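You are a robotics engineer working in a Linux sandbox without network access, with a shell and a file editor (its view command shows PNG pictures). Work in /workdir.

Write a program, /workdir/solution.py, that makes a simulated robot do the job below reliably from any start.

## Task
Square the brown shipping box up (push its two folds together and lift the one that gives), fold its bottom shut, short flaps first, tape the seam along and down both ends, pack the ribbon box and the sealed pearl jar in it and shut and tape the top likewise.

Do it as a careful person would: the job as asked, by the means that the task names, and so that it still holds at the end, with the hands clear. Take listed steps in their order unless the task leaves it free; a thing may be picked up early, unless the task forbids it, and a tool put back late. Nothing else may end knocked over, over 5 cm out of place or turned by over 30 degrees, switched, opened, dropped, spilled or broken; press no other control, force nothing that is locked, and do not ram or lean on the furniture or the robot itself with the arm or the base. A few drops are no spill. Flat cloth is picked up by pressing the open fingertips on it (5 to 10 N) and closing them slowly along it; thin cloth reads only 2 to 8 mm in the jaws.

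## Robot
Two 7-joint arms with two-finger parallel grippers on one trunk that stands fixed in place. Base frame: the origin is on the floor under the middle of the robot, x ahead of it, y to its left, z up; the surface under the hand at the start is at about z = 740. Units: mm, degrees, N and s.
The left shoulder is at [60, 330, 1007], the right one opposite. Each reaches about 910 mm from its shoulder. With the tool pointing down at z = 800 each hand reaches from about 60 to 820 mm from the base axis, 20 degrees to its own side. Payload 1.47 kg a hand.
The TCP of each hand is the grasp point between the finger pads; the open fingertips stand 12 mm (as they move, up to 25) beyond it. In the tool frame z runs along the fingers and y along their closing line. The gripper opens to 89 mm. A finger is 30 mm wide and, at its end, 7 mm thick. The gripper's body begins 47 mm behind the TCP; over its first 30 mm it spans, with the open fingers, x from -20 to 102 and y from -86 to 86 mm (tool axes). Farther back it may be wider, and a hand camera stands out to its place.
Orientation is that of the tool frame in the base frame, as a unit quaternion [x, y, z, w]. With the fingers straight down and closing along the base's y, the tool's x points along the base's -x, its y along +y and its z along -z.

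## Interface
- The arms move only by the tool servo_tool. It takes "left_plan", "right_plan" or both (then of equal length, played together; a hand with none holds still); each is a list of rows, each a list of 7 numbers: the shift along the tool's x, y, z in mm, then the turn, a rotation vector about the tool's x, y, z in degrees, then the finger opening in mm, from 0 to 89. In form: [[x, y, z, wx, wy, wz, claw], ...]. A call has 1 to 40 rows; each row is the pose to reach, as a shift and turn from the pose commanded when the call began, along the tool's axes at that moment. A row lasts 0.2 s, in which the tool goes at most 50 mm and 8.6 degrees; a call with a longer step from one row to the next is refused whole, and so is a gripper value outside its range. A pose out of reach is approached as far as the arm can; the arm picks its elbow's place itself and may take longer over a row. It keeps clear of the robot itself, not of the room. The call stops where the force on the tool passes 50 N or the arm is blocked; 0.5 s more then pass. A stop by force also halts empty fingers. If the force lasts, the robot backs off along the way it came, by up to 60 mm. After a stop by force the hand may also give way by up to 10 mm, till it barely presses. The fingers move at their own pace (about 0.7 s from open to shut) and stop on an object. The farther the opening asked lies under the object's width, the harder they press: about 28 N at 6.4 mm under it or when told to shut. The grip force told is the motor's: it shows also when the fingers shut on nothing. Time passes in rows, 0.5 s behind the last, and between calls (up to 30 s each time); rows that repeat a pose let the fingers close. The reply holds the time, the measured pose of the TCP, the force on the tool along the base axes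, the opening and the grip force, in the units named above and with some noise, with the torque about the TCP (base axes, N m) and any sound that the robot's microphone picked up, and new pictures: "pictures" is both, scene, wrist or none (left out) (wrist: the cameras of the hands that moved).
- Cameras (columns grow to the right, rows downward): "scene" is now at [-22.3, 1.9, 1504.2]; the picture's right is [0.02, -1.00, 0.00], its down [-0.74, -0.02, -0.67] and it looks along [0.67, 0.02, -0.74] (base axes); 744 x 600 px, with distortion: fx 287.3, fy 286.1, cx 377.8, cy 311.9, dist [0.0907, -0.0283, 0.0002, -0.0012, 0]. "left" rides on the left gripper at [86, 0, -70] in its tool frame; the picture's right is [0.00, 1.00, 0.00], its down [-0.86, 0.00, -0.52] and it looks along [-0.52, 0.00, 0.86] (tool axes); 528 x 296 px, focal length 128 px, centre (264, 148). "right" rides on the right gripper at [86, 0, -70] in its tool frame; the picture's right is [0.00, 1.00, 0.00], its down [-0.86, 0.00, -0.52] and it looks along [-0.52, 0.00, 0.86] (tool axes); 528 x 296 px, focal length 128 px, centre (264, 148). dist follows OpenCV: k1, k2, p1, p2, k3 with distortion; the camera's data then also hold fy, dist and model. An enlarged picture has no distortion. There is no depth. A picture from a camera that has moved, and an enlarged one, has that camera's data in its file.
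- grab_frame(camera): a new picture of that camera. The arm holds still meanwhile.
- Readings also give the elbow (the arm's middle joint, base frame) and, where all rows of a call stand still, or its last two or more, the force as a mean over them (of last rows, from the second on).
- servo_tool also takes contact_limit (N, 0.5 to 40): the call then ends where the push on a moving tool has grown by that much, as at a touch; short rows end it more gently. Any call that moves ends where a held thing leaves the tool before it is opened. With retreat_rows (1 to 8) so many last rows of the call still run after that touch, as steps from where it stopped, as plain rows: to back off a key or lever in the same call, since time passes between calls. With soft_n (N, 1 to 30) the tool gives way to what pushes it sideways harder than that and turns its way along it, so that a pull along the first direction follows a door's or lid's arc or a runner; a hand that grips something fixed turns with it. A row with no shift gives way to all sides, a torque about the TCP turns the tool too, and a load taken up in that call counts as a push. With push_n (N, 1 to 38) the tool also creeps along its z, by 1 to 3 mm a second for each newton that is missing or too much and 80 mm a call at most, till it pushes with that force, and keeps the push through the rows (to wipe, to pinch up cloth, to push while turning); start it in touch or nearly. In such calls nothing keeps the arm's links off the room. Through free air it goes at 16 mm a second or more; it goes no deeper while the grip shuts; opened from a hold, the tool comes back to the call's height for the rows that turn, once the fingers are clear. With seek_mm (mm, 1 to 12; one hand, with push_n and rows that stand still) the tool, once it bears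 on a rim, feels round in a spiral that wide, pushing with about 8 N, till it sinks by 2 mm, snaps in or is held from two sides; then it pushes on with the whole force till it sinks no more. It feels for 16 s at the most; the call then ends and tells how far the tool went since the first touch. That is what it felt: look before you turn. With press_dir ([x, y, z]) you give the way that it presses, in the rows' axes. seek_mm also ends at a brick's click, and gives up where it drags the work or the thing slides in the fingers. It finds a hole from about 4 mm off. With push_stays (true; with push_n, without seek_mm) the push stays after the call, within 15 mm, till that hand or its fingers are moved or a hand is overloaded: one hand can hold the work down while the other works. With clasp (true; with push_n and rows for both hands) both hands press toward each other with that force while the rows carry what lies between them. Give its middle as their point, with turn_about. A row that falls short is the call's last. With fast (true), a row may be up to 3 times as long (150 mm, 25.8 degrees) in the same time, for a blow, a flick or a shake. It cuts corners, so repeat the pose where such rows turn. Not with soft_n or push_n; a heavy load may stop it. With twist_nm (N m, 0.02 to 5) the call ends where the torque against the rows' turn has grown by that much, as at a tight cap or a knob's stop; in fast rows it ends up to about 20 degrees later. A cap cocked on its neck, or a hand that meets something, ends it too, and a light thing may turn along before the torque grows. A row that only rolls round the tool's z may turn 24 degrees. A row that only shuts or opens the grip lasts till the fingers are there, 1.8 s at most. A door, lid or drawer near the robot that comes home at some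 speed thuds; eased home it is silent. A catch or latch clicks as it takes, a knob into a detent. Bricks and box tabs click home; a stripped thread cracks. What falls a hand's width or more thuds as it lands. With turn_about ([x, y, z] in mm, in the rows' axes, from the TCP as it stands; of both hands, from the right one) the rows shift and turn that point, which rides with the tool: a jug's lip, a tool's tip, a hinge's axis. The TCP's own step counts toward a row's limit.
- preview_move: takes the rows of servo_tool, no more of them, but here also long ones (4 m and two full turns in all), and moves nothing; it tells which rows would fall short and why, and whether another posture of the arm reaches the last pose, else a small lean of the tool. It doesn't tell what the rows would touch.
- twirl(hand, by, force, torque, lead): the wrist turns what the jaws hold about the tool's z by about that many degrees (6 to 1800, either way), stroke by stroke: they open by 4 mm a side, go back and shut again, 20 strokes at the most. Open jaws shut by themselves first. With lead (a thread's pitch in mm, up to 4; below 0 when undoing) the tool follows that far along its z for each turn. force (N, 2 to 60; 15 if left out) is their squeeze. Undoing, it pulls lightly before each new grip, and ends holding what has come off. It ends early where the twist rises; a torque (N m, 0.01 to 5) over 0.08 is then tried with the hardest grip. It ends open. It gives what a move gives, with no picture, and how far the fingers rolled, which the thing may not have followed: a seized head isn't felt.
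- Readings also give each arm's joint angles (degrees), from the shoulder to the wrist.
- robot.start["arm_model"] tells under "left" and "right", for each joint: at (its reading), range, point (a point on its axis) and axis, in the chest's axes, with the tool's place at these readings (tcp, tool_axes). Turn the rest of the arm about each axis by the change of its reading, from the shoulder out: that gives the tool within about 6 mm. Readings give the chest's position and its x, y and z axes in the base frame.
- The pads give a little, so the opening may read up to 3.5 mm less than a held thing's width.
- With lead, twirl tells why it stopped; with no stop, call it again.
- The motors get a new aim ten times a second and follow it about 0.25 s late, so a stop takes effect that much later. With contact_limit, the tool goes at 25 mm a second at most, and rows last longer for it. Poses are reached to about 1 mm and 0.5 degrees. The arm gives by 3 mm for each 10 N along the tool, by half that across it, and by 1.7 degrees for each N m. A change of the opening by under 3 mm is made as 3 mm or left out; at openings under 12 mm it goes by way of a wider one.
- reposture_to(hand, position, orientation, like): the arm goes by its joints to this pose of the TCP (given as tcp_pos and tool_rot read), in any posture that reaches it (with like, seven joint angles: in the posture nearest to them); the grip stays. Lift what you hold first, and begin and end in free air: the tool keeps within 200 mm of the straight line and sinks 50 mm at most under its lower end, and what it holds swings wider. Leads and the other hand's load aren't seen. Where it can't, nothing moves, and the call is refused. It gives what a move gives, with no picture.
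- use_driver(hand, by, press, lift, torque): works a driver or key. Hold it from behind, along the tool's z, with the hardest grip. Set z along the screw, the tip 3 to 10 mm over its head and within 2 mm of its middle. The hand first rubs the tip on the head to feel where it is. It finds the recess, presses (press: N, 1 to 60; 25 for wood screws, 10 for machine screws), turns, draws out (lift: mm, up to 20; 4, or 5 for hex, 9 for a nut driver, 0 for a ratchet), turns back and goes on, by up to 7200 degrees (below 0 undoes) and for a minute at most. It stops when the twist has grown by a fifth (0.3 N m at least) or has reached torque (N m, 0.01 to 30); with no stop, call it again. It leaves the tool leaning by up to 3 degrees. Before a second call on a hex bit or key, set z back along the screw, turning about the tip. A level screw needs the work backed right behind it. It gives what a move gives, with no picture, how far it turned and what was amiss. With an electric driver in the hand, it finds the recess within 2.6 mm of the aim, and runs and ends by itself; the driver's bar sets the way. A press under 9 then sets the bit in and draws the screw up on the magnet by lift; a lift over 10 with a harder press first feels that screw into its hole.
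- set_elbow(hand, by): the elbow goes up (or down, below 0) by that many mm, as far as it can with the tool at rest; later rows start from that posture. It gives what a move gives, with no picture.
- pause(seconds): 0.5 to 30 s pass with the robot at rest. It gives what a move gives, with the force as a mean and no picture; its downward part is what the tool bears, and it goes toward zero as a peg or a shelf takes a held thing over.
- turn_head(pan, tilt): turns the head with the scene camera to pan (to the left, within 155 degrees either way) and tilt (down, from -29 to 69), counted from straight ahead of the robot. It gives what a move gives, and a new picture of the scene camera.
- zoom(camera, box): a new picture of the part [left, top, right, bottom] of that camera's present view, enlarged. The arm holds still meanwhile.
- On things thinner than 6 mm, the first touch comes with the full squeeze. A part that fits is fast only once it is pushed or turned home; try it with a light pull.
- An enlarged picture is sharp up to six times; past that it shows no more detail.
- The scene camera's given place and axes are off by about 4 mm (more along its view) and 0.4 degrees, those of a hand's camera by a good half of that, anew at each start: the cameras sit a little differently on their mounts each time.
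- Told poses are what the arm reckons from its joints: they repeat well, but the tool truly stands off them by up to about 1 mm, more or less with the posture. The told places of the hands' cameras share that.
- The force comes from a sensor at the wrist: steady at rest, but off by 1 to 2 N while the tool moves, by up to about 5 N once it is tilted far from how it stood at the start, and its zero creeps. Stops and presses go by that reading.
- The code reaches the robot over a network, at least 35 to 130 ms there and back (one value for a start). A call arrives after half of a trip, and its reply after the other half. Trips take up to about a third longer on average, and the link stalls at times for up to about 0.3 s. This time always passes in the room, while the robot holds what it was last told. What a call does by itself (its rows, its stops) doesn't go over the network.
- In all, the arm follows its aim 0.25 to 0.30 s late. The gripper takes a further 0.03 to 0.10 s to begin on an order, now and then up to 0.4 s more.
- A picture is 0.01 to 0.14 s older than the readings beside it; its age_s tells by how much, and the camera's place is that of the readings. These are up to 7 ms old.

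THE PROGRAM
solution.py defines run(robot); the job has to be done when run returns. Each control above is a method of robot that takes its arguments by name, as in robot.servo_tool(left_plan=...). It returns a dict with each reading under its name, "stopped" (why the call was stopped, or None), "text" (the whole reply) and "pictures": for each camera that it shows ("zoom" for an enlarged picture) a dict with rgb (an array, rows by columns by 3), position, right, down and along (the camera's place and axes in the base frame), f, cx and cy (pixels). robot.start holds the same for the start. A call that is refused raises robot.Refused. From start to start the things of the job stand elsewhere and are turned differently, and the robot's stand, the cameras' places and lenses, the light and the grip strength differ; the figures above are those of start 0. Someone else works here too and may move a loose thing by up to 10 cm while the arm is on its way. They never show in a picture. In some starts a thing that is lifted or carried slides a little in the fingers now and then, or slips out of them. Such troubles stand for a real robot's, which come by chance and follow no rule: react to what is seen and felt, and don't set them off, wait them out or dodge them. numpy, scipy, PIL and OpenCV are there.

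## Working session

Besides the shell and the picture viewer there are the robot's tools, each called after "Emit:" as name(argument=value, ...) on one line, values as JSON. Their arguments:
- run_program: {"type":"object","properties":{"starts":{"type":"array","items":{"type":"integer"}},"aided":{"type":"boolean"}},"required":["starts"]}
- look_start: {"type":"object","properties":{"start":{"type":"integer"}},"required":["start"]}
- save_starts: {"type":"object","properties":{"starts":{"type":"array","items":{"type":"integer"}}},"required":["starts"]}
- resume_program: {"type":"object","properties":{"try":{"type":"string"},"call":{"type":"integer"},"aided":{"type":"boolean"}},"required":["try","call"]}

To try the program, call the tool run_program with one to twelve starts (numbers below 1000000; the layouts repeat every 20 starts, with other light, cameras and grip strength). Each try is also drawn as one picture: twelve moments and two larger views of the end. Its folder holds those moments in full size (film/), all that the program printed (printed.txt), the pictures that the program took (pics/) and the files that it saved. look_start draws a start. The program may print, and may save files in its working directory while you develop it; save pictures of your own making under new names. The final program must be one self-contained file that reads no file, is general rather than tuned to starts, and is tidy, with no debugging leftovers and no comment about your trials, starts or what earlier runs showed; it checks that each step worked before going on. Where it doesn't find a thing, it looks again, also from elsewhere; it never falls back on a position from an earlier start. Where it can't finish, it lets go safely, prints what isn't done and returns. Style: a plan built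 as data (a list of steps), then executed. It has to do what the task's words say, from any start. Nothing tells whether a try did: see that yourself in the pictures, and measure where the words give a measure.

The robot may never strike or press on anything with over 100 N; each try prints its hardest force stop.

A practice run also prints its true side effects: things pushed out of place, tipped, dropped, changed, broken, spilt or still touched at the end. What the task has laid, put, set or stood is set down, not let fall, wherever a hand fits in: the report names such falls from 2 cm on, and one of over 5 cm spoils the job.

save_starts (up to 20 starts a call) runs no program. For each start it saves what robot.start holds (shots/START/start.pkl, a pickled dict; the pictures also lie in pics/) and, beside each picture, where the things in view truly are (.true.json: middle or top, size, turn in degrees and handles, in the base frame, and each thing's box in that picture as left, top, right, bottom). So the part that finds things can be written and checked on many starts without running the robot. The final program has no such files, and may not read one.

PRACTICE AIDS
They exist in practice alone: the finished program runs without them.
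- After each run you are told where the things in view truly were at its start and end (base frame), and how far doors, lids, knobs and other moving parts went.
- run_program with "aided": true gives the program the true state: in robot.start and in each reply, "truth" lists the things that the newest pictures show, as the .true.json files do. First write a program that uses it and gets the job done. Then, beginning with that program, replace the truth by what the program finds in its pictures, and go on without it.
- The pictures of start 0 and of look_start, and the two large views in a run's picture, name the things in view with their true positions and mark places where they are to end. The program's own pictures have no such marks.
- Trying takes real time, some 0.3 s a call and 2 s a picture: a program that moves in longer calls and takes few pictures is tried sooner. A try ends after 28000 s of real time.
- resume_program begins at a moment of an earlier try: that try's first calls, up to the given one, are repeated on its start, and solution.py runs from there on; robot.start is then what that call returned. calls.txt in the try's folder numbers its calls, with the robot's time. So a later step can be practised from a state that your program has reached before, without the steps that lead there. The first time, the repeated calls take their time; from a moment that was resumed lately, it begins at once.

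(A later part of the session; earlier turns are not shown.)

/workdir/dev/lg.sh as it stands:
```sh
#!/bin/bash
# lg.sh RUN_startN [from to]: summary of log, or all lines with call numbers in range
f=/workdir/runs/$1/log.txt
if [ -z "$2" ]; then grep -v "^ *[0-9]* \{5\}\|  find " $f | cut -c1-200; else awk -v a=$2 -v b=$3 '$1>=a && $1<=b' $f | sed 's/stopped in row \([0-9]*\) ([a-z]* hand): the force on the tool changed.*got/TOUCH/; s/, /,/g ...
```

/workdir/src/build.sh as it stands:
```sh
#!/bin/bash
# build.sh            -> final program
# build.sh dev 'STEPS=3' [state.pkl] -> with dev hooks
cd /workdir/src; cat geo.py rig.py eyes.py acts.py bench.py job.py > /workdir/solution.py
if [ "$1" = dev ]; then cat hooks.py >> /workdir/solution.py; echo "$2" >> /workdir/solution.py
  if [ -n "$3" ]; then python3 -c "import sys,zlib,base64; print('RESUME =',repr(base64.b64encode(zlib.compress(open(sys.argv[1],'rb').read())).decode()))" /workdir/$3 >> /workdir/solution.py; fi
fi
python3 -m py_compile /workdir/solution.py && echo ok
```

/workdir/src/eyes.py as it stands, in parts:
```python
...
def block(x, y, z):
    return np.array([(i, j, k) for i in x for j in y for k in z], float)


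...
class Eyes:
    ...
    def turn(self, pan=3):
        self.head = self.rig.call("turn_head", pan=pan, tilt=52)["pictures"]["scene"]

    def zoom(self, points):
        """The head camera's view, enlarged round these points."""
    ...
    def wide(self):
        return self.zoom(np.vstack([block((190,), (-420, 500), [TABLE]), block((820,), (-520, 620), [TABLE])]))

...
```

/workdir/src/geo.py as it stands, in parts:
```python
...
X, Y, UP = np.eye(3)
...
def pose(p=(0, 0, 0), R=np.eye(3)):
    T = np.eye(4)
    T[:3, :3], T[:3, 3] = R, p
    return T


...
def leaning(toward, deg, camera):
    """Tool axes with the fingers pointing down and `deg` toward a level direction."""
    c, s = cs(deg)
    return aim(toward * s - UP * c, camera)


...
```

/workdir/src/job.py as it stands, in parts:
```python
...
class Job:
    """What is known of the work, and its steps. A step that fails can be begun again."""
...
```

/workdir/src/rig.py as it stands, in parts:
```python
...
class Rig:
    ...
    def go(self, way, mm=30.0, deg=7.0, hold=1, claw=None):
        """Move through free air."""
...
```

View /workdir/runs/044_start0/film.png

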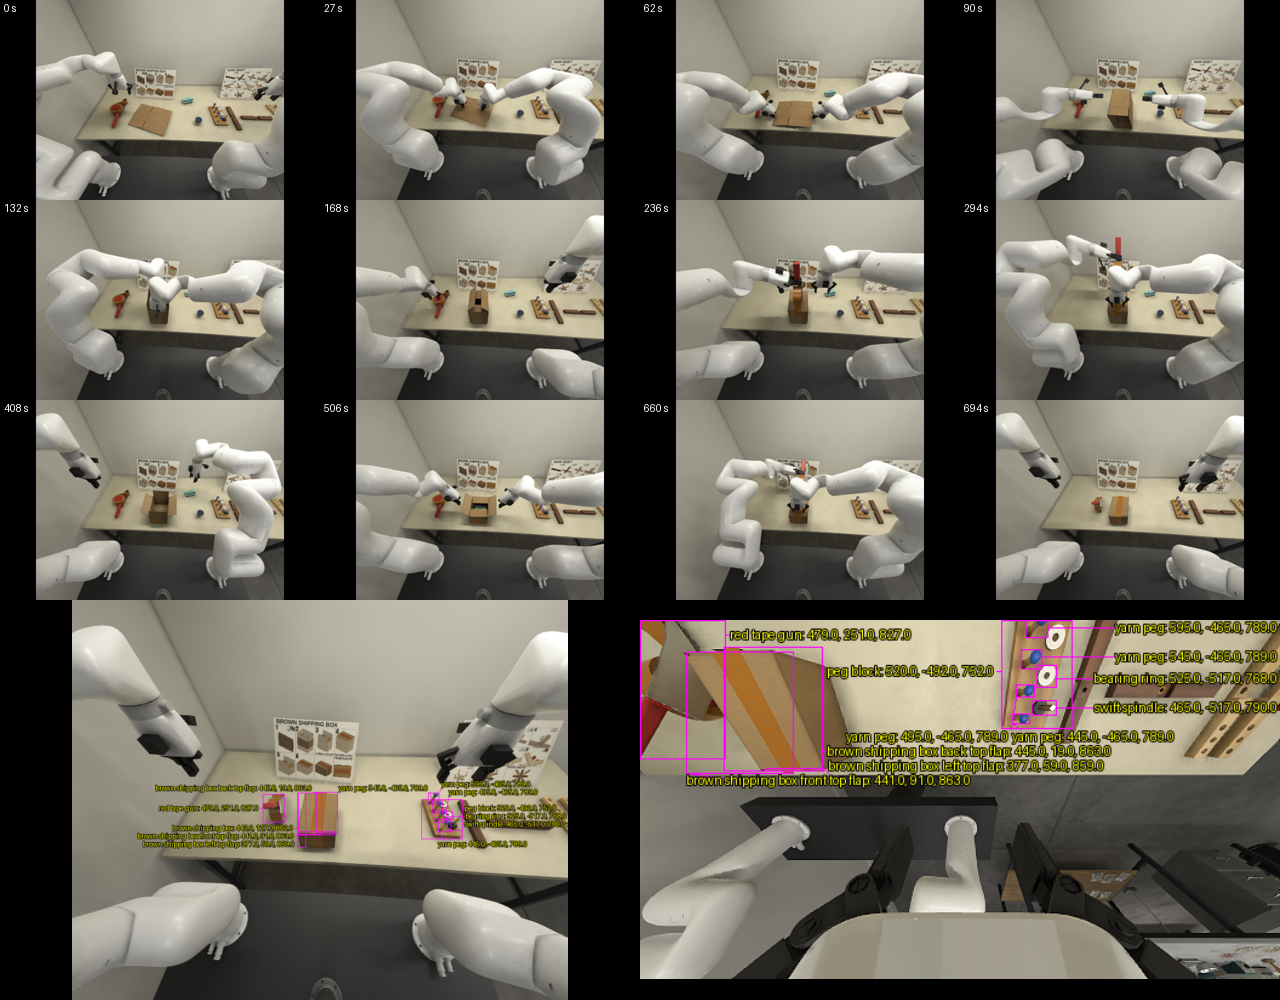

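```bash
cd /workdir; ls runs/044_start0/film runs/044_start0/pics | head -70; tail -5 runs/044_start0/calls.txt | cut -c1-300; cat dev/obs.py
```

```text
runs/044_start0/film:
00_0s.png
01_27s.png
02_62s.png
03_90s.png
04_132s.png
05_168s.png
06_236s.png
07_294s.png
08_408s.png
09_506s.png
10_660s.png
11_694s.png

runs/044_start0/pics:
096_zoom.json
096_zoom.png
097_zoom.json
097_zoom.png
100_left.json
100_left.png
104_left.json
104_left.png
107_left.json
107_left.png
112_left.json
112_left.png
113_zoom.json
113_zoom.png
115_left.json
115_left.png
147_left.json
147_left.png
185_left.json
185_left.png
187_left.json
187_left.png
196_zoom.json
196_zoom.png
197_zoom.json
197_zoom.png
200_zoom.json
200_zoom.png
213_zoom.json
213_zoom.png
214_zoom.json
214_zoom.png
216_zoom.json
216_zoom.png
229_zoom.json
229_zoom.png
230_zoom.json
230_zoom.png
233_zoom.json
233_zoom.png
240_zoom.json
240_zoom.png
241_zoom.json
241_zoom.png
242_zoom.json
242_zoom.png
245_right.json
245_right.png
257_zoom.json
257_zoom.png
258_zoom.json
258_zoom.png
260_right.json
260_right.png
272_zoom.json
342 685.8 s servo_tool
343 685.8 s grab_frame
344 689.3 s servo_tool
345 690.9 s servo_tool
346 694.3 s servo_tool
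import pickle, glob, cv2, numpy as np, sys
sys.path.insert(0,'/workdir/dev')
def get(path):
    o=pickle.load(open(path,'rb'))
    for k,c in o['pictures'].items():
        c['rgb']=cv2.imdecode(c['rgb'],cv2.IMREAD_COLOR)
    o['cam']=next(iter(o['pictures'].values()))
    return o
def obs(run,start,tag):
    return [get(f) for f in sorted(glob.glob(f'/workdir/runs/{run:03d}_start{start}/obs_*_{tag}.pkl'))]
def src(*files):
    ns={}
    for f in files: exec(compile(open('/workdir/src/'+f).read(),f,'exec'),ns)
    return ns
def save(name,ims,cols=3,scale=1.0):
    ims=[cv2.resize(i,None,fx=scale,fy=scale,interpolation=cv2.INTER_AREA) for i in ims]
    h=max(i.shape[0] for i in ims); w=max(i.shape[1] for i in ims)
    W=np.zeros((h*((len(ims)+cols-1)//cols),w*cols,3),np.uint8)
    for k,i in enumerate(ims):
        if i.ndim==2: i=np.dstack([i]*3)
        W[k//cols*h:k//cols*h+i.shape[0],k%cols*w:k%cols*w+i.shape[1]]=i
    cv2.imwrite('/workdir/pics/'+name,W[...,::-1])
def draw(rgb,view,parts,colour=None):
    im=rgb.copy() if colour is None else np.dstack([((view.colours[colour]+1)*127).astype(np.uint8)]*3)
    for solids in parts.values():
        cv2.drawContours(im,cv2.findContours(view.outline(solids),cv2.RETR_LIST,cv2.CHAIN_APPROX_NONE)[0],-1,(0,255,0),1)
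    return im
def crop(im,uv,h,k=2):
    u,v=np.round(uv).astype(int); pad=cv2.copyMakeBorder(im,h,h,h,h,0)
    return cv2.resize(pad[v:v+2*h,u:u+2*h],None,fx=k,fy=k,interpolation=cv2.INTER_NEAREST)
```

```bash
cd /workdir
cat > src/exp.sh <<'EOF'
#!/bin/bash
# exp.sh file.py : final code + experiment's own run()
cd /workdir/src; cat geo.py rig.py eyes.py acts.py bench.py job.py "$1" > /workdir/solution.py; python3 -m py_compile /workdir/solution.py && echo ok
EOF
chmod +x src/exp.sh; cat > /tmp/e.py <<'EOF'

def run(robot):
    job=Job(robot); e=job.eyes; e.turn(); e.wide()
    e.zoom(block((380,580),(150,350),(740,920)))
    r=robot.grab_frame(camera="left")
    for t in r["truth"]:
        if "gun" in t["name"]: print(t)
    job.rig.go({"left": pose((420,420,960), leaning(-Y,55,UP))})
    r=robot.zoom(camera="left",box=[130,40,400,220])
EOF
src/exp.sh /tmp/e.py
```

```text
ok
```

Emit:
resume_program(try="044_start0", call=346, aided=true)

```text
start 0: the program ran to its end; ended at 701 s after 6 calls; force stops 0; side effects: none; picture: runs/045_start0/film.png
truly, at the start (base frame, mm): ribbon box middle [693.0, -241.0, 764.0], turned -74.0 degrees; brown shipping box inside top [450.0, 205.0, 813.0], turned -107.0 degrees; sealed pearl jar middle [437.0, -292.0, 771.0], turned 25.0 degrees; red tape gun middle [521.0, 445.0, 769.0], turned 2.0 degrees; brown shipping box left wall middle [511.0, 218.0, 748.0], turned to 2.0 degrees (shut 90.0, open 0.0); upper foot middle [500.0, -615.0, 753.0], turned -2.0 degrees; swift spindle middle [465.0, -517.0, 790.0], turned 90.0 degrees; brown shipping box left bottom flap middle [423.0, 245.0, 748.0], turned to 0.0 degrees (shut 90.0, open 0.0); brown shipping box left top flap middle [599.0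, 190.0, 748.0], turned to 0.0 degrees (shut 90.0, open 0.0); bearing ring middle [525.0, -517.0, 768.0], turned 90.0 degrees; yarn peg middle [445.0, -465.0, 789.0], turned 90.0 degrees; yarn peg middle [495.0, -465.0, 789.0], turned 90.0 degrees; brown shipping box front bottom flap middle [410.0, 218.0, 742.0], turned to 0.0 degrees (shut 90.0, open 0.0); brown shipping box front top flap middle [594.0, 160.0, 742.0], turned to 0.0 degrees (shut 90.0, open 0.0); yarn peg middle [545.0, -465.0, 789.0], turned 90.0 degrees; bearing ring middle [585.0, -517.0, 768.0], turned 90.0 degrees
truly, at the end (base frame, mm): brown shipping box middle [441.0, 122.0, 802.0], turned -1.0 degrees; red tape gun middle [426.0, 577.0, 769.0], turned -33.0 degrees; brown shipping box front top flap middle [440.0, 86.0, 863.0], turned to 90.2 degrees (shut 90.0, open 0.0); yarn peg middle [445.0, -465.0, 789.0], turned 90.0 degrees; brown shipping box left top flap middle [376.0, 53.0, 859.0], turned to 89.9 degrees (shut 90.0, open 0.0); yarn peg middle [495.0, -465.0, 789.0], turned 90.0 degrees; brown shipping box right top flap middle [508.0, 47.0, 859.0], turned to 90.8 degrees (shut 90.0, open 0.0); yarn peg middle [545.0, -465.0, 789.0], turned 90.0 degrees; brown shipping box left wall middle [340.0, 52.0, 802.0], turned to 87.6 degrees (shut 90.0, open 0.0); swift spindle middle [465.0, -517.0, 790.0], turned 90.0 degrees; brown shipping box back top flap middle [444.0, 14.0, 863.0], turned to 89.9 degrees (shut 90.0, open 0.0); brown shipping box right wall middle [544.0, 47.0, 802.0], turned to 87.6 degrees (shut 90.0, open 0.0); yarn peg middle [595.0, -465.0, 789.0], turned 90.0 degrees; bearing ring middle [525.0, -517.0, 768.0], turned 90.0 degrees; peg block middle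 [520.0, -492.0, 752.0], turned -90.0 degrees
truly, parts that move: brown shipping box left wall turns from 90 (shut) to 0 (open) degrees: 2 at the start, 2 to 87.7 on the way, 87.6 at the end; brown shipping box left bottom flap turns from 90 (shut) to 0 (open) degrees: 0 at the start, 0 to 99.6 on the way, 89.7 at the end; brown shipping box left top flap turns from 90 (shut) to 0 (open) degrees: 0 at the start, 0 to 160.4 on the way, 89.9 at the end; brown shipping box front bottom flap turns from 90 (shut) to 0 (open) degrees: 0 at the start, 0 to 90.4 on the way, 90 at the end; brown shipping box front top flap turns from 90 (shut) to 0 (open) degrees: 0 at the start, -105.8 to 90.3 on the way, 90.2 at the end; brown shipping box back bottom flap turns from 90 (shut) to 0 (open) degrees: 45.4 at the start, 45.4 to 90.4 on the way, 90 at the end; brown shipping box right bottom flap turns from 90 (shut) to 0 (open) degrees: 99.8 at the start, 89.7 to 99.8 on the way, 89.7 at the end; brown shipping box back wall turns from 90 (shut) to 0 (open) degrees: 92.8 at the start, 92.3 to 92.8 on the way, 92.4 at the end
{'name': 'red tape gun', 'centre': [486.0, 530.0, 1086.0], 'size': [307.0, 125.0, 58.0], 'yaw': -52.0, 'tilt': 19, 'foot_top_z': [1020.0, 1153.0], 'handles': [[415.0, 594.0, 1094.0]]}
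```

```bash
cd /workdir; src/build.sh dev 'STEPS=99;TRIES=2;VERBOSE=False'
```

```text
ok
```

Emit:
run_program(starts=[1,2,3,4], aided=true)

```text
start 1: the program ran to its end; ended at 121 s after 54 calls; force stops 0; side effects: none; picture: runs/046_start1/film.png
truly, at the start (base frame, mm): ribbon box middle [604.0, -175.0, 764.0], turned -46.0 degrees; brown shipping box inside top [362.0, 77.0, 813.0], turned -95.0 degrees; sealed pearl jar middle [429.0, -229.0, 771.0], turned 58.0 degrees; brown shipping box left wall middle [419.0, 102.0, 748.0], turned to 2.0 degrees (shut 90.0, open 0.0); brown shipping box back wall middle [403.0, -68.0, 751.0], turned to 178.0 degrees (shut 90.0, open 0.0); brown shipping box left top flap middle [511.0, 93.0, 748.0], turned to 0.0 degrees (shut 90.0, open 0.0); brown shipping box left bottom flap middle [327.0, 110.0, 748.0], turned to 0.0 degrees (shut 90.0, open 0.0); brown shipping box back top flap middle [499.0, -77.0, 751.0], turned to 0.0 degrees (shut 90.0, open 0.0); brown shipping box front top flap middle [512.0, 63.0, 742.0], turned to 0.0 degrees (shut 90.0, open 0.0); brown shipping box front bottom flap middle [320.0, 81.0, 742.0], turned to 0.0 degrees (shut 90.0, open 0.0); leaflet middle [695.0, 146.0, 873.0], turned -94.0 degrees; brown shipping box back bottom flap middle [307.0, -59.0, 751.0], turned to 0.0 degrees (shut 90.0, open 0.0); yarn peg middle [445.0, -415.0, 789.0], turned 90.0 degrees; yarn peg middle [395.0, -415.0, 789.0], turned 90.0 degrees; yarn peg middle [495.0, -415.0, 789.0], turned 90.0 degrees; yarn peg middle [545.0, -415.0, 789.0], turned 90.0 degrees
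truly, at the end (base frame, mm): brown shipping box middle [399.0, 151.0, 871.0], turned -178.0 degrees; ribbon box middle [604.0, -175.0, 764.0], turned -46.0 degrees; brown shipping box inside top [401.0, 80.0, 926.0], turned -178.0 degrees; sealed pearl jar middle [429.0, -229.0, 771.0], turned 58.0 degrees; brown shipping box front bottom flap middle [399.0, 151.0, 968.0], turned to 0.0 degrees (shut 90.0, open 0.0); yarn peg middle [395.0, -415.0, 789.0], turned 90.0 degrees; yarn peg middle [445.0, -415.0, 789.0], turned 90.0 degrees; yarn peg middle [495.0, -415.0, 789.0], turned 90.0 degrees; brown shipping box right bottom flap middle [296.0, 77.0, 964.0], turned to 0.0 degrees (shut 90.0, open 0.0); brown shipping box back bottom flap middle [395.0, 8.0, 968.0], turned to 0.0 degrees (shut 90.0, open 0.0); swift spindle middle [415.0, -467.0, 790.0], turned 90.0 degrees; brown shipping box left bottom flap middle [499.0, 82.0, 964.0], turned to 0.0 degrees (shut 90.0, open 0.0); yarn peg middle [545.0, -415.0, 789.0], turned 90.0 degrees; bearing ring middle [475.0, -467.0, 768.0], turned 90.0 degrees; red tape gun middle [518.0, 475.0, 769.0], turned -14.0 degrees; peg block middle [470.0, -442.0, 752.0], turned -90.0 degrees
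truly, parts that move: brown shipping box left wall turns from 90 (shut) to 0 (open) degrees: 2 at the start, 2 to 135 on the way, 86.7 at the end; brown shipping box back wall turns from 90 (shut) to 0 (open) degrees: 178 at the start, 45 to 178 on the way, 93.3 at the end; brown shipping box left top flap turns from 90 (shut) to 0 (open) degrees: 0 at the start, 0 to 0 on the way, 0 at the end; brown shipping box left bottom flap turns from 90 (shut) to 0 (open) degrees: 0 at the start, 0 to 0 on the way, 0 at the end; brown shipping box back top flap turns from 90 (shut) to 0 (open) degrees: 0 at the start, 0 to 0.1 on the way, 0.1 at the end; brown shipping box front top flap turns from 90 (shut) to 0 (open) degrees: 0 at the start, 0 to 0 on the way, -0 at the end; brown shipping box front bottom flap turns from 90 (shut) to 0 (open) degrees: 0 at the start, 0 to 0 on the way, 0 at the end; brown shipping box back bottom flap turns from 90 (shut) to 0 (open) degrees: 0 at the start, 0 to 0 on the way, 0 at the end
stand it bottom up: the box is not to be seen as it should stand
stand it bottom up: the box is not to be seen as it should stand
Not done: stand it bottom up; fold the bottom's short flaps; fold the bottom's long flaps; tape the bottom; lay the box on its end; stand it upright; open its top wide; pack the ribbon box; pack the pearl jar; fold the top's short flaps; fold the top's long flaps; tape the top

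start 2: the program ran to its end; ended at 126 s after 56 calls; force stops 0; side effects: none; picture: runs/046_start2/film.png
truly, at the start (base frame, mm): ribbon box middle [612.0, -236.0, 764.0], turned -152.0 degrees; brown shipping box inside top [354.0, 47.0, 813.0], turned -76.0 degrees; sealed pearl jar middle [419.0, -247.0, 771.0], turned -1.0 degrees; yarn peg middle [445.0, -465.0, 789.0], turned 90.0 degrees; yarn peg middle [495.0, -465.0, 789.0], turned 90.0 degrees; brown shipping box left top flap middle [490.0, 111.0, 748.0], turned to 0.0 degrees (shut 90.0, open 0.0); brown shipping box left wall middle [400.0, 89.0, 748.0], turned to 2.0 degrees (shut 90.0, open 0.0); yarn peg middle [545.0, -465.0, 789.0], turned 90.0 degrees; brown shipping box front top flap middle [501.0, 82.0, 742.0], turned to 0.0 degrees (shut 90.0, open 0.0); yarn peg middle [595.0, -465.0, 789.0], turned 90.0 degrees; swift spindle middle [465.0, -517.0, 790.0], turned 90.0 degrees; brown shipping box left bottom flap middle [310.0, 67.0, 748.0], turned to 0.0 degrees (shut 90.0, open 0.0); brown shipping box back wall middle [440.0, -76.0, 751.0], turned to 178.0 degrees (shut 90.0, open 0.0); brown shipping box back bottom flap middle [346.0, -99.0, 751.0], turned to 0.0 degrees (shut 90.0, open 0.0); brown shipping box front bottom flap middle [313.0, 37.0, 742.0], turned to 0.0 degrees (shut 90.0, open 0.0); peg block middle [520.0, -492.0, 752.0], turned -90.0 degrees
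truly, at the end (base frame, mm): brown shipping box middle [399.0, 22.0, 841.0], turned -102.0 degrees; ribbon box middle [612.0, -236.0, 764.0], turned -152.0 degrees; brown shipping box inside top [331.0, -35.0, 855.0], turned -102.0 degrees; sealed pearl jar middle [419.0, -247.0, 771.0], turned -1.0 degrees; brown shipping box left top flap middle [479.0, -48.0, 941.0], turned to 0.0 degrees (shut 90.0, open 0.0); brown shipping box back top flap middle [463.0, -139.0, 842.0], turned to 0.0 degrees (shut 90.0, open 0.0); brown shipping box left wall middle [388.0, -29.0, 941.0], turned to 78.5 degrees (shut 90.0, open 0.0); brown shipping box back wall middle [369.0, -118.0, 842.0], turned to 101.5 degrees (shut 90.0, open 0.0); yarn peg middle [445.0, -465.0, 789.0], turned 90.0 degrees; yarn peg middle [495.0, -465.0, 789.0], turned 90.0 degrees; brown shipping box left bottom flap middle [298.0, -9.0, 941.0], turned to 0.0 degrees (shut 90.0, open 0.0); brown shipping box back bottom flap middle [275.0, -98.0, 842.0], turned to 0.0 degrees (shut 90.0, open 0.0); yarn peg middle [545.0, -465.0, 789.0], turned 90.0 degrees; swift spindle middle [465.0, -517.0, 790.0], turned 90.0 degrees; red tape gun middle [545.0, 354.0, 769.0], turned -27.0 degrees; yarn peg middle [595.0, -465.0, 789.0], turned 90.0 degrees
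truly, parts that move: brown shipping box left top flap turns from 90 (shut) to 0 (open) degrees: 0 at the start, 0 to 0 on the way, 0 at the end; brown shipping box left wall turns from 90 (shut) to 0 (open) degrees: 2 at the start, 2 to 135 on the way, 78.5 at the end; brown shipping box front top flap turns from 90 (shut) to 0 (open) degrees: 0 at the start, 0 to 0 on the way, 0 at the end; brown shipping box left bottom flap turns from 90 (shut) to 0 (open) degrees: 0 at the start, 0 to 0 on the way, 0 at the end; brown shipping box back wall turns from 90 (shut) to 0 (open) degrees: 178 at the start, 45 to 178 on the way, 101.5 at the end; brown shipping box back bottom flap turns from 90 (shut) to 0 (open) degrees: 0 at the start, 0 to 0 on the way, 0 at the end; brown shipping box front bottom flap turns from 90 (shut) to 0 (open) degrees: 0 at the start, 0 to 0 on the way, 0 at the end; brown shipping box back top flap turns from 90 (shut) to 0 (open) degrees: 0 at the start, 0 to 0 on the way, 0 at the end
stand it bottom up: the right hand fell short of its place
stand it bottom up: the right hand fell short of its place
Not done: stand it bottom up; fold the bottom's short flaps; fold the bottom's long flaps; tape the bottom; lay the box on its end; stand it upright; open its top wide; pack the ribbon box; pack the pearl jar; fold the top's short flaps; fold the top's long flaps; tape the top

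start 3: the program ran to its end; ended at 115 s after 51 calls; force stops 0; side effects: none; picture: runs/046_start3/film.png
truly, at the start (base frame, mm): ribbon box middle [504.0, -194.0, 764.0], turned -106.0 degrees; brown shipping box inside top [461.0, 219.0, 813.0], turned -133.0 degrees; sealed pearl jar middle [407.0, -154.0, 771.0], turned 76.0 degrees; brown shipping box back top flap middle [477.0, 13.0, 751.0], turned to 0.0 degrees (shut 90.0, open 0.0); brown shipping box left bottom flap middle [454.0, 266.0, 748.0], turned to 0.0 degrees (shut 90.0, open 0.0); brown shipping box front bottom flap middle [431.0, 247.0, 742.0], turned to 0.0 degrees (shut 90.0, open 0.0); brown shipping box right wall middle [386.0, 56.0, 744.0], turned to 2.0 degrees (shut 90.0, open 0.0); brown shipping box back wall middle [407.0, 79.0, 751.0], turned to 178.0 degrees (shut 90.0, open 0.0); brown shipping box back bottom flap middle [336.0, 144.0, 751.0], turned to 0.0 degrees (shut 90.0, open 0.0); brown shipping box left wall middle [522.0, 204.0, 748.0], turned to 2.0 degrees (shut 90.0, open 0.0); red tape gun middle [504.0, 416.0, 769.0], turned -15.0 degrees; brown shipping box front top flap middle [572.0, 116.0, 742.0], turned to 0.0 degrees (shut 90.0, open 0.0); brown shipping box left top flap middle [590.0, 141.0, 748.0], turned to 0.0 degrees (shut 90.0, open 0.0); leaflet middle [806.0, -38.0, 873.0], turned -88.0 degrees
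truly, at the end (base frame, mm): brown shipping box middle [398.0, 88.0, 841.0], turned -103.0 degrees; ribbon box middle [504.0, -194.0, 764.0], turned -106.0 degrees; brown shipping box inside top [329.0, 31.0, 856.0], turned -103.0 degrees; sealed pearl jar middle [407.0, -154.0, 771.0], turned 76.0 degrees; yarn peg middle [445.0, -465.0, 789.0], turned 90.0 degrees; yarn peg middle [495.0, -465.0, 789.0], turned 90.0 degrees; red tape gun middle [504.0, 416.0, 769.0], turned -15.0 degrees; brown shipping box back top flap middle [460.0, -74.0, 842.0], turned to 0.0 degrees (shut 90.0, open 0.0); yarn peg middle [545.0, -465.0, 789.0], turned 90.0 degrees; brown shipping box left bottom flap middle [296.0, 58.0, 941.0], turned to 0.1 degrees (shut 90.0, open 0.0); brown shipping box back wall middle [366.0, -53.0, 842.0], turned to 101.8 degrees (shut 90.0, open 0.0); swift spindle middle [465.0, -517.0, 790.0], turned 90.0 degrees; brown shipping box left top flap middle [476.0, 17.0, 941.0], turned to 0.0 degrees (shut 90.0, open 0.0); brown shipping box left wall middle [386.0, 37.0, 941.0], turned to 78.2 degrees (shut 90.0, open 0.0); brown shipping box front bottom flap middle [304.0, 109.0, 841.0], turned to 0.0 degrees (shut 90.0, open 0.0); yarn peg middle [595.0, -465.0, 789.0], turned 90.0 degrees
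truly, parts that move: brown shipping box back top flap turns from 90 (shut) to 0 (open) degrees: 0 at the start, 0 to 0 on the way, 0 at the end; brown shipping box left bottom flap turns from 90 (shut) to 0 (open) degrees: 0 at the start, 0 to 0.1 on the way, 0.1 at the end; brown shipping box front bottom flap turns from 90 (shut) to 0 (open) degrees: 0 at the start, 0 to 0 on the way, 0 at the end; brown shipping box right wall turns from 90 (shut) to 0 (open) degrees: 2 at the start, 2 to 135 on the way, 78.2 at the end; brown shipping box back wall turns from 90 (shut) to 0 (open) degrees: 178 at the start, 45 to 178 on the way, 101.8 at the end; brown shipping box back bottom flap turns from 90 (shut) to 0 (open) degrees: 0 at the start, 0 to 0 on the way, 0 at the end; brown shipping box left wall turns from 90 (shut) to 0 (open) degrees: 2 at the start, 2 to 135 on the way, 78.2 at the end; brown shipping box front top flap turns from 90 (shut) to 0 (open) degrees: 0 at the start, 0 to 0 on the way, 0 at the end
stand it bottom up: the left hand fell short of its place
stand it bottom up: the left hand fell short of its place
Not done: stand it bottom up; fold the bottom's short flaps; fold the bottom's long flaps; tape the bottom; lay the box on its end; stand it upright; open its top wide; pack the ribbon box; pack the pearl jar; fold the top's short flaps; fold the top's long flaps; tape the top

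start 4: the program ran to its end; ended at 711 s after 359 calls; force stops 0; side effects: none; picture: runs/046_start4/film.png
truly, at the start (base frame, mm): ribbon box middle [634.0, -91.0, 764.0], turned 3.0 degrees; brown shipping box inside top [475.0, 205.0, 813.0], turned -90.0 degrees; sealed pearl jar middle [418.0, -177.0, 771.0], turned -137.0 degrees; upper foot middle [550.0, -565.0, 753.0], turned -2.0 degrees; swift spindle middle [515.0, -467.0, 790.0], turned 90.0 degrees; yarn peg middle [495.0, -415.0, 789.0], turned 90.0 degrees; bearing ring middle [575.0, -467.0, 768.0], turned 90.0 degrees; yarn peg middle [545.0, -415.0, 789.0], turned 90.0 degrees; lower foot middle [550.0, -755.0, 753.0], turned -90.0 degrees; yarn peg middle [595.0, -415.0, 789.0], turned 90.0 degrees; bearing ring middle [635.0, -467.0, 768.0], turned 90.0 degrees; peg block middle [570.0, -443.0, 752.0], turned -90.0 degrees; yarn peg middle [645.0, -415.0, 789.0], turned 90.0 degrees; brown shipping box left bottom flap middle [438.0, 235.0, 748.0], turned to 0.0 degrees (shut 90.0, open 0.0); brown shipping box front bottom flap middle [434.0, 205.0, 742.0], turned to 0.0 degrees (shut 90.0, open 0.0); brown shipping box left wall middle [530.0, 235.0, 748.0], turned to 2.0 degrees (shut 90.0, open 0.0)
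truly, at the end (base frame, mm): brown shipping box middle [445.0, 176.0, 802.0], turned -1.0 degrees; yarn peg middle [495.0, -415.0, 789.0], turned 90.0 degrees; brown shipping box front top flap middle [444.0, 141.0, 863.0], turned to 90.3 degrees (shut 90.0, open 0.0); yarn peg middle [545.0, -415.0, 789.0], turned 90.0 degrees; swift spindle middle [515.0, -467.0, 790.0], turned 90.0 degrees; brown shipping box left top flap middle [381.0, 108.0, 859.0], turned to 90.2 degrees (shut 90.0, open 0.0); yarn peg middle [595.0, -415.0, 789.0], turned 90.0 degrees; red tape gun middle [545.0, 455.0, 769.0], turned -10.0 degrees; brown shipping box right top flap middle [513.0, 102.0, 859.0], turned to 90.5 degrees (shut 90.0, open 0.0); brown shipping box back top flap middle [449.0, 68.0, 863.0], turned to 90.3 degrees (shut 90.0, open 0.0); bearing ring middle [575.0, -467.0, 768.0], turned 90.0 degrees; yarn peg middle [645.0, -415.0, 789.0], turned 90.0 degrees; peg block middle [570.0, -443.0, 752.0], turned -90.0 degrees; brown shipping box left wall middle [345.0, 107.0, 802.0], turned to 87.2 degrees (shut 90.0, open 0.0)
truly, parts that move: brown shipping box left bottom flap turns from 90 (shut) to 0 (open) degrees: 0 at the start, 0 to 167.6 on the way, 89.7 at the end; brown shipping box front bottom flap turns from 90 (shut) to 0 (open) degrees: 0 at the start, 0 to 90.4 on the way, 90 at the end; brown shipping box left wall turns from 90 (shut) to 0 (open) degrees: 2 at the start, 2 to 135 on the way, 87.2 at the end; brown shipping box back bottom flap turns from 90 (shut) to 0 (open) degrees: 0 at the start, 0 to 90.4 on the way, 90 at the end; brown shipping box right bottom flap turns from 90 (shut) to 0 (open) degrees: -0 at the start, -0 to 165.7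 on the way, 89.7 at the end; brown shipping box back wall turns from 90 (shut) to 0 (open) degrees: 178 at the start, 45 to 178 on the way, 92.8 at the end; brown shipping box right wall turns from 90 (shut) to 0 (open) degrees: 2 at the start, 2 to 135 on the way, 87.2 at the end; brown shipping box left top flap turns from 90 (shut) to 0 (open) degrees: 0 at the start, 0 to 164.5 on the way, 90.2 at the end
The box is packed and taped.
```

```bash
cd /workdir; for s in 1 2 3 4; do echo "--- $s"; dev/lg.sh 046_start$s | cut -c1-170; done; dev/lg.sh 046_start2 44 60 | grep -v box; dev/lg.sh 046_start3 40 47| grep -v box
```

```text
--- 1
   0 == 0 get ready t=0
  11 == 1 square the box up t=21
  12   layout 230.0 590.0 () (([355.0, 120.0], -5), (0, 120))
  22   layout 230.0 585.0 () ('stay', (0, 80))
  37   box 104.0 (82156, [358.4, 26.9], (-4.7), (10.6), [-0.0, 0.0, 0.0, -0.0]) true [359.0, 28.0, 841.5] -95.0 lw=78
  37 == 2 stand it bottom up t=88
  38   box 104.0 (82831, [358.1, 27.2], (-4.8), (10.6), [-1.0, -0.0, 0.0, -0.0]) true [359.0, 28.0, 841.5] -95.0 lw=78
  51   box 104.0 None true [397.5, 79.5, 928.0] -178.0 
  51   box 131.0 None true [397.5, 79.5, 928.0] -178.0 
  52   box 104.0 None true [397.5, 79.5, 928.0] -178.0 
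  52   box 131.0 None true [397.5, 79.5, 928.0] -178.0 
  52 !! FAILED the box is not to be seen as it should stand [('turn_box', 1067), ('look_at_box', 1016)]
  52 == 2 stand it bottom up t=118
  53   box 104.0 None true [397.5, 79.5, 928.0] -178.0 
  53   box 131.0 None true [397.5, 79.5, 928.0] -178.0 
  54   box 104.0 None true [397.5, 79.5, 928.0] -178.0 
  54   box 131.0 None true [397.5, 79.5, 928.0] -178.0 
  54 !! FAILED the box is not to be seen as it should stand [('turn_box', 1062), ('look_at_box', 1016)]
--- 2
   0 == 0 get ready t=0
  11 == 1 square the box up t=22
  12   layout 280.0 725.0 () (([395.0, 45.0], -10), (-20, 60))
  22   layout 280.0 725.0 () (([395.0, 30.0], -15), (0, 60))
  33   layout 280.0 725.0 () ('stay', (-20, 60))
  48   box 104.0 (79783, [374.2, -46.8], (-12.1), (10.1), [26.0, 5.0, 2.0, -0.0]) true [384.0, -48.0, 841.5] -102.0 lw=78
  48 == 2 stand it bottom up t=110
  49   box 104.0 (78428, [376.9, -47.4], (-12.1), (10.0), [37.0, 2.0, 2.0, 1.0]) true [384.0, -48.0, 841.5] -102.0 lw=78
  50 !! FAILED the right hand fell short of its place [('turn_box', 1065), ('roll', 534), ('approach', 168), ('go', 163)]
  52 == 2 stand it bottom up t=118
  53   box 104.0 (78753, [374.5, -46.9], (-12.2), (10.0), [0.0, 0.0, -0.0, 0.0]) true [384.0, -48.0, 841.5] -102.0 lw=78
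  53   box 131.0 (74535, [351.4, -37.3], (-9.8), (3.1), [0.0, -1.0, -1.0, 1.0]) true [384.0, -48.0, 841.5] -102.0 lw=78
  54 !! FAILED the right hand fell short of its place [('turn_box', 1065), ('roll', 534), ('approach', 168), ('go', 163)]
--- 3
   0 == 0 get ready t=0
  11 == 1 square the box up t=20
  12   layout 280.0 695.0 () (([395.0, 90.0], -10), (-40, 80))
  22   layout 280.0 695.0 () ('stay', (-40, 80))
  37   box 104.0 (85040, [378.4, 17.0], (-12.1), (10.0), [-0.0, 0.0, 0.0, 0.0]) true [352.0, 24.0, 841.5] -103.0 lw=78
  37 == 2 stand it bottom up t=88
  38   box 104.0 (85191, [377.4, 16.8], (-12.1), (10.0), [-0.0, 0.0, 0.0, 0.0]) true [352.0, 24.0, 841.5] -103.0 lw=78
  41 !! FAILED the left hand fell short of its place [('turn_box', 1065), ('roll', 535), ('go', 163)]
  44 == 2 stand it bottom up t=101
  45   box 104.0 (84627, [377.1, 17.1], (-12.1), (10.0), [0.0, 0.0, 0.0, -0.0]) true [352.0, 24.0, 841.5] -103.0 lw=78
  45   box 131.0 (80263, [333.1, 22.9], (-1.7), (-9.5), [27.0, -14.0, -8.0, -6.0]) true [352.0, 24.0, 841.5] -103.0 lw=78
  48 !! FAILED the left hand fell short of its place [('turn_box', 1065), ('roll', 535), ('go', 163)]
--- 4
   0 == 0 get ready t=0
  11 == 1 square the box up t=20
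  12   layout 330.0 795.0 () (([460.0, 120.0], 10), (0, 100))
  22   layout 330.0 795.0 () ('stay', (0, 100))
  37   box 104.0 (90519, [485.9, 45.5], (7.1), (11.1), [-0.0, -0.0, -0.0, 0.0]) true [455.0, 42.5, 841.5] -83.0 lw=78
  37 == 2 stand it bottom up t=85
  38   box 104.0 (94040, [485.8, 45.5], (7.1), (11.1), [0.0, 0.0, 0.0, 0.0]) true [455.0, 42.5, 841.5] -83.0 lw=78
  51   box 104.0 (84526, [473.0, 106.6], (2.1), (3.7), [-0.0, -0.0, -0.0, -0.0]) true [443.0, 99.5, 871.0] -178.0 lw=88
  51   box 131.0 (88785, [443.5, 99.2], (2.1), (1.7), [-0.0, -2.0, 1.0, -0.0]) true [443.0, 99.5, 871.0] -178.0 lw=88
  51 == 3 fold the bottom's short flaps t=113
  52   box 131.0 (93210, [443.6, 99.2], (2.2), (1.8), [2.0, -4.0, 1.0, -0.0]) true [443.0, 99.5, 871.0] -178.0 lw=88
  59 == 4 fold the bottom's long flaps t=137
  62   box 131.0 (88758, [441.9, 99.4], (1.2), (4.2), [90.0, 122.0, 1.0, -0.0]) true [443.0, 99.5, 871.0] -179.0 lbf=105 lw=87 rbf=105
  69 == 5 tape the bottom t=157
  73   box 131.0 (84314, [442.1, 98.5], (1.8), (3.7), [90.0, 122.0, 46.0, 46.0]) true [444.0, 99.5, 871.0] -179.0 bbf=44 fbf=45 lbf=94 lw=87 rbf=93
  82   slip [-1.9, 1.6, -0.2, -0.8] seen [-1.2, 2.6, -3.3]
  86   slip [-1.9, 1.5, 0.2, -0.6] seen [-1.2, 2.6, -3.3]
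  89   slip [-2.2, 0.6, -0.7, -0.2] seen [-1.2, 2.6, -3.3]
 122   slip [-4.2, 0.9, -0.7, -0.5] seen [-1.2, 2.6, -3.3]
 156   slip [-4.2, 1.5, -1.7, 0.5] seen [-1.2, 2.6, -3.3]
 158   slip [-2.8, 0.2, -0.1, -1.0] seen [-1.2, 2.6, -3.3]
 166   box 131.0 (63646, [444.7, 100.8], (1.8), (3.5), [90.0, 127.0, 91.0, 94.0]) true [446.0, 101.5, 871.0] -178.0 bbf=90 fbf=90 lbf=92 lw=87 rbf=90
 166 == 6 lay the box on its end t=328
 167   box 131.0 (63633, [444.5, 100.8], (1.8), (3.3), [90.0, 129.0, 92.0, 94.0]) true [446.0, 101.5, 871.0] -178.0 bbf=90 fbf=90 lbf=92 lw=87 rbf=90
 181   box 104.0 (64717, [444.7, 95.9], (-0.4), (2.2), [-0.0, -0.0, 0.0, -0.0]) true None -90.0 fbf=90 lbf=90 lw=87
 181   box 131.0 (62850, [480.0, 93.2], (-0.1), (-0.9), [-12.0, 0.0, 10.0, 1.0]) true None -90.0 fbf=90 lbf=90 lw=87
 181 == 7 stand it upright t=356
 182   box 104.0 (63446, [444.1, 95.9], (-0.4), (2.2), [-0.0, 0.0, 0.0, 0.0]) true None -90.0 fbf=90 lbf=90 lw=87
 196   box 104.0 (74733, [401.3, 95.0], (-1.6), (-1.6), [-0.0, 0.0, -0.0, -0.0]) true [447.0, 97.0, 859.0] -2.0 
 196   box 64.0 (76374, [443.0, 96.6], (-1.6), (-1.0), [1.0, 1.0, 3.0, -0.0]) true [447.0, 97.0, 859.0] -2.0 
 196 == 8 open its top wide t=385
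 197   box 64.0 (73331, [443.5, 96.8], (-1.6), (-0.2), [1.0, 1.0, 3.0, -0.0]) true [447.0, 97.0, 859.0] -2.0 
 206   box 64.0 (105885, [444.2, 102.3], (-1.8), (-1.7), [2.0, 3.0, -56.0, -56.0]) true [446.5, 103.0, 859.0] -2.0 btf=-56 ftf=-58
 206 == 9 pack the ribbon box t=407
 207   box 64.0 (104932, [444.8, 102.2], (-1.9), (-1.7), [2.0, 3.0, -58.0, -56.0]) true [446.5, 103.0, 859.0] -2.0 btf=-56 ftf=-58
 218 == 10 pack the pearl jar t=437
 221   box 64.0 (97238, [444.8, 102.3], (-1.9), (-1.6), [11.0, 3.0, -58.0, -55.0]) true [446.5, 103.0, 859.0] -2.0 btf=-56 ftf=-58
 232 == 11 fold the top's short flaps t=469
 235   box 64.0 (96500, [444.5, 102.2], (-1.9), (-1.7), [15.0, 3.0, -58.0, -55.0]) true [446.5, 103.0, 859.0] -2.0 btf=-56 ftf=-58
 242 == 12 fold the top's long flaps t=497
 245   box 64.0 (89544, [442.2, 102.4], (-1.2), (-1.2), [91.0, 96.0, -57.0, -55.0]) true [445.5, 103.0, 859.0] -1.0 btf=-56 ftf=-58 ltf=90 rtf=89
 254   box 64.0 (58339, [441.3, 103.1], (-1.0), (-1.2), [91.0, 100.0, 8.0, 6.0]) true [445.5, 104.0, 859.0] -1.0 btf=6 ftf=7 ltf=90 rtf=89
 261 == 13 tape the top t=538
 264   box 64.0 (57627, [441.6, 102.4], (-0.7), (-1.0), [103.0, 113.0, 35.0, 35.0]) true [445.0, 104.0, 859.0] -1.0 btf=34 ftf=35 ltf=90 rtf=89
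 273   slip [-1.5, 0.5, -0.5, -0.8] seen [-1.0, 2.8, -4.1]
 277   slip [-1.7, 0.5, -0.3, -0.5] seen [-1.0, 2.8, -4.1]
 280   slip [-2.0, 0.9, 0.5, -0.7] seen [-1.0, 2.8, -4.1]
 315   slip [-2.9, 1.8, 0.8, -0.8] seen [-1.0, 2.8, -4.1]
 349   slip [-2.6, 2.0, -0.3, 0.4] seen [-1.0, 2.8, -4.1]
 351   slip [-1.9, 2.0, -1.6, -0.9] seen [-1.0, 2.8, -4.1]
 359   box 64.0 (43251, [444.2, 103.8], (-0.9), (-0.8), [103.0, 113.0, 92.0, 90.0]) true [447.0, 105.0, 859.0] -1.0 btf=90 ftf=90 ltf=90 rtf=90
 44 square:518 l[385,61,966] F[-0.3,0.1,0.1] w0 r[337,-178,787] F[3.9,-0.6,0.4] w0 
 45 square:519 l[384,62,1006] F[-0.3,0.3,0.0] w0 r[333,-198,918] F[4.0,-0.3,0.4] w0 
 46 park:184 l[384,62,1050] F[-0.3,0.0,0.0] w0 r[333,-198,1050] F[4.0,-0.7,0.1] w0 
 47 park:186 l[379,400,1130] F[-0.1,0.0,-0.1] w0 r[381,-329,1130] F[-0.2,-0.1,-0.1] w0 
 48 == 2 stand it bottom up t=110
 50 approach:168 l[390,137,1014] F[0.0,0.2,-0.3] w0 r[332,-215,1019] F[4.6,-0.4,0.9] w0 
 51 park:184 l[390,136,1051] F[0.0,0.0,-0.3] w0 r[332,-214,1050] F[4.5,-0.4,0.6] w0 
 52 park:186 l[381,401,1131] F[-0.1,-0.1,0.0] w0 r[380,-331,1130] F[-0.1,0.1,0.2] w0 
 52 == 2 stand it bottom up t=118
 54 approach:168 l[387,135,1015] F[-0.4,0.2,-0.2] w0 r[329,-214,1020] F[4.2,-0.3,0.9] w0 
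 55 park:184 l[387,136,1050] F[-0.2,-0.3,-0.2] w0 r[329,-214,1050] F[4.4,-0.2,0.9] w0 
 56 park:186 l[380,400,1131] F[-0.1,0.0,0.0] w0 r[380,-330,1130] F[0.0,0.2,0.0] w0 
 41 roll:535 l[391,173,975] F[-1.1,-1.0,0.3] w0 r[328,-138,999] F[0.9,0.8,0.0] w0 
 42 park:184 l[390,172,1051] F[-0.7,-1.1,-0.1] w0 r[329,-138,1050] F[0.5,0.7,0.1] w0 
 43 park:186 l[381,400,1130] F[-0.1,-0.1,-0.3] w0 r[381,-330,1130] F[0.0,-0.1,0.0] w0 
 44 reposture_to ['park:189','reposture:193'] 
 44 == 2 stand it bottom up t=101
 46 approach:168 l[391,177,1002] F[-1.1,-1.6,0.0] w0 r[326,-140,1010] F[0.3,0.7,-0.3] w0 
```

```bash
cd /workdir; for s in 1 2 3 4; do ls -l --time-style=full-iso runs/046_start$s | awk '{print $7}' | sort | sed -n '2p;$p' | tr '\n' ' '; echo; done; cat dev/mock.py; sed -n 1,60p dev/t4.py; cat dev/kin.py | head -70
```

```text
00:00:00.000000000 07:54:50.641565073 
00:00:00.000000000 07:54:51.849565117 
00:00:00.000000000 07:54:26.521564191 
00:00:00.000000000 08:21:50.917624292 
"""Kinematic stand-in for the robot: follows rows by min-norm IK and records postures."""
import numpy as np, pickle
from scipy.spatial.transform import Rotation as Rot
def segdist(a,b,c,d):
    P=a+np.linspace(0,1,8)[:,None]*(b-a); Q=c+np.linspace(0,1,8)[:,None]*(d-c)
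    return np.linalg.norm(P[:,None]-Q[None],axis=2).min()
class Mock:
    class Refused(Exception): pass
    def __init__(s, ns, n=0):
        s.ns=ns; s.start=pickle.load(open(f'/workdir/shots/{n}/start.pkl','rb'))
        s.arm={k:ns['Arm'](s.start,k) for k in ('left','right')}
        s.q={k:np.array(s.start[k+'_joint angles'],float) for k in s.arm}
        s.w={k:88.8 for k in s.arm}; s.T={k:s.arm[k].chain(s.q[k])[0] for k in s.arm}
        s.reset(); s.t=0
    def reset(s): s.hist={k:[] for k in s.arm}; s.near=1e9; s.fail=[]
    def note(s):
        P={}
        for k in s.arm:
            T,p,a=s.arm[k].chain(s.q[k]); P[k]=[p[0],p[2],p[3],p[4],p[6],T[:3,3]-80*T[:3,2]]
            s.hist[k].append(np.r_[s.q[k],p[3],p[4],p[6]])
        s.near=min(s.near,*[segdist(a,b,c,d) for a,b in zip(P['left'][2:],P['left'][3:]) for c,d in zip(P['right'][2:],P['right'][3:])])
    def report(s,tag):
        print(f'== {tag}: arms {s.near:.0f}', s.fail[:2] or '')
        for k in s.arm:
            H=np.array(s.hist[k])
            if len(H) and np.ptp(H[:,:7],axis=0).max()>1:
                print('  ',k[0],' '.join(f'{a:.0f}..{b:.0f}' for a,b in zip(H[:,:7].min(0),H[:,:7].max(0))),f'| elbow z>{H[:,9].min():.0f} wrist z>{min(H[:,12].min(),H[:,15].min()):.0f} x {H[:,10].min():.0f}..{H[:,10].max():.0f}')
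        s.reset()
    def reply(s,stopped=None):
        r={'stopped':stopped,'text':'','t':round(s.t,1),'truth':[],'pictures':{'scene':s.start['pictures']['scene'],'zoom':None}}
        for k in s.arm:
            r.update({k+'_tcp_pos':s.T[k][:3,3].round(1).tolist(),k+'_tool_rot':Rot.from_matrix(s.T[k][:3,:3]).as_quat().tolist(),k+'_ft_force':[0,0,0],k+'_wrist_torque':[0,0,0],k+'_gripper_width':s.w[k],k+'_grasp_force':0,k+'_joint angles':s.q[k].tolist()})
        return r
    def servo_tool(s,left_plan=None,right_plan=None,**kw):
        plans={k:p for k,p in (('left',left_plan),('right',right_plan)) if p}
        T0=dict(s.T); n=len(next(iter(plans.values())))
        if 'contact_limit' in kw: n=max(1,int(n*.7))
        for i in range(n):
            for k,p in plans.items():
                T=T0[k]@s.ns['pose'](p[i][:3],Rot.from_rotvec(p[i][3:6],degrees=True).as_matrix())
                q=s.arm[k].solve(T,s.q[k],60)
                if q is None: s.fail.append((k,T[:3,3].round().tolist()))
                else: s.q[k]=q
                s.T[k]=T; s.w[k]=p[i][6]
            s.note(); s.t+=.2
        return s.reply('the force on the tool changed' if 'contact_limit' in kw else None)
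    def reposture_to(s,hand,position,orientation,like=None):
        T=s.ns['pose'](position,Rot.from_quat(orientation).as_matrix())
        q=s.arm[hand].solve(T,like if like is not None else s.q[hand],200)
        if q is None: s.fail.append((hand,'repost'))
        else: s.q[hand]=q
        s.T[hand]=T; s.note(); return s.reply()
    def __getattr__(s,name):
        return lambda **kw: s.reply()
def load(*files):
    ns={}
    for f in files: exec(compile(open('/workdir/dev/'+f).read(),f,'exec'),ns)
    return ns
import sys; sys.path.insert(0,'/workdir/dev')
from mock import *
old=load('base.py','kin.py')
import ghost
ns=ghost.ns; globals().update({k:v for k,v in ns.items() if k not in('print',)})
print({k:[j['range'] for j in v['joints']] if 'joints' in v else list(v) for k,v in pickle.load(open('/workdir/shots/0/start.pkl','rb'))['arm_model'].items() if k=='left'})
GUN=np.vstack([drum(0,0,12,(-24,24)),drum(-104,60,53,(-24,24)),block((-296,-166),(20,42),(-15,15))])
B=spot(400,60,740,0)
for top in (195,128):
    out=[]
    for s,z,l in ((94,9,52),(109,-2,52),(109,-62,52),(111,-62,39),(137,-62,40),(137,50,25)):
        G=gun_taping(B,s,top+z,l)
        for P in (carry(G,GUN),carry(G@GUN_GRIP,ghost.hand(22))):
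            P=carry(np.linalg.inv(B),P); P=P[P[:,2]<275]
            out.append(round((P[:,0]-P[:,2]*.577).max()) if len(P) else None)
    print(top,out)
for xb,yb,yaw in ((350,0,0),(350,60,0),(375,0,0),(375,60,0),(375,120,0),(400,60,0),(445,120,0)):
    m=Mock(old); rig=Rig(m); rig.park(); m.reset()
    B=spot(xb,yb,740,yaw); G=spot(480,430,769,-12)@pose((142,-50.5,0)); H=GUN_GRIP
    for top in (195,128):
      try:
        rig.go({"left":G@H}); rig.work([{"left": gun_raised(G,H,a)} for a in range(6,61,6)])
        rig.go(gun_transit(G,B,top,H))
        P=lambda s,z,l:{"left":gun_taping(B,s,top+z,l)@H}
        rig.go([P(-135,-55,3),P(-112,10,3),P(-25,10,5)]); m.report(f'{xb} {yb} {top}')
      except Failed as e: print(e)
      rig.park(); m.reset()


class Arm:
    """Kinematics of one arm, in the base frame."""

    def __init__(self, start, side):
        m = start["arm_model"][side]
        axes = np.array(start["chest axes"], float).T
        origin = np.array(start["chest position"], float)
        self.at = np.array(m["at"], float)
        self.lo, self.hi = np.array(m["range"], float).T
        self.point = np.array(m["point"], float) @ axes.T + origin
        self.axis = np.array([unit(axes @ a) for a in m["axis"]])
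        self.tool = pose(axes @ m["tcp"] + origin, axes @ Rot.from_matrix(np.array(m["tool_axes"], float).T).as_matrix())
        self.skew = np.array([np.cross(np.eye(3), a) for a in self.axis])

    def chain(self, q):
        """The tool's pose, and each joint's point and axis."""
        a = np.radians(q - self.at)[:, None, None]
        turns = np.eye(3) + np.sin(a) * self.skew + (1 - np.cos(a)) * self.skew @ self.skew
        R, t = np.eye(3), np.zeros(3)
        points, axes = np.empty((7, 3)), np.empty((7, 3))
        for i in range(7):
            points[i], axes[i] = R @ self.point[i] + t, R @ self.axis[i]
            R = R @ turns[i]
            t = points[i] - R @ self.point[i]
        return pose(t, R) @ self.tool, points, axes

    def margin(self, q):
        return float(np.minimum(q - self.lo, self.hi - q).min())

    def solve(self, T, q, steps=40):
        """Joint angles near q that reach T, or None."""
        q = np.array(q, float)
        for _ in range(steps):
            F, points, axes = self.chain(q)
            err = np.r_[(T[:3, 3] - F[:3, 3]) / 300, Rot.from_matrix(T[:3, :3] @ F[:3, :3].T).as_rotvec()]
            if np.abs(err).max() < 2e-3:
                return q
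            J = np.vstack([np.cross(axes, F[:3, 3] - points).T / 300, axes.T])
            dq = np.degrees(J.T @ np.linalg.solve(J @ J.T + 1e-3 * np.eye(6), err))
            q = np.clip(q + dq * min(1, 20 / np.abs(dq).max()), self.lo, self.hi)
        return None
```

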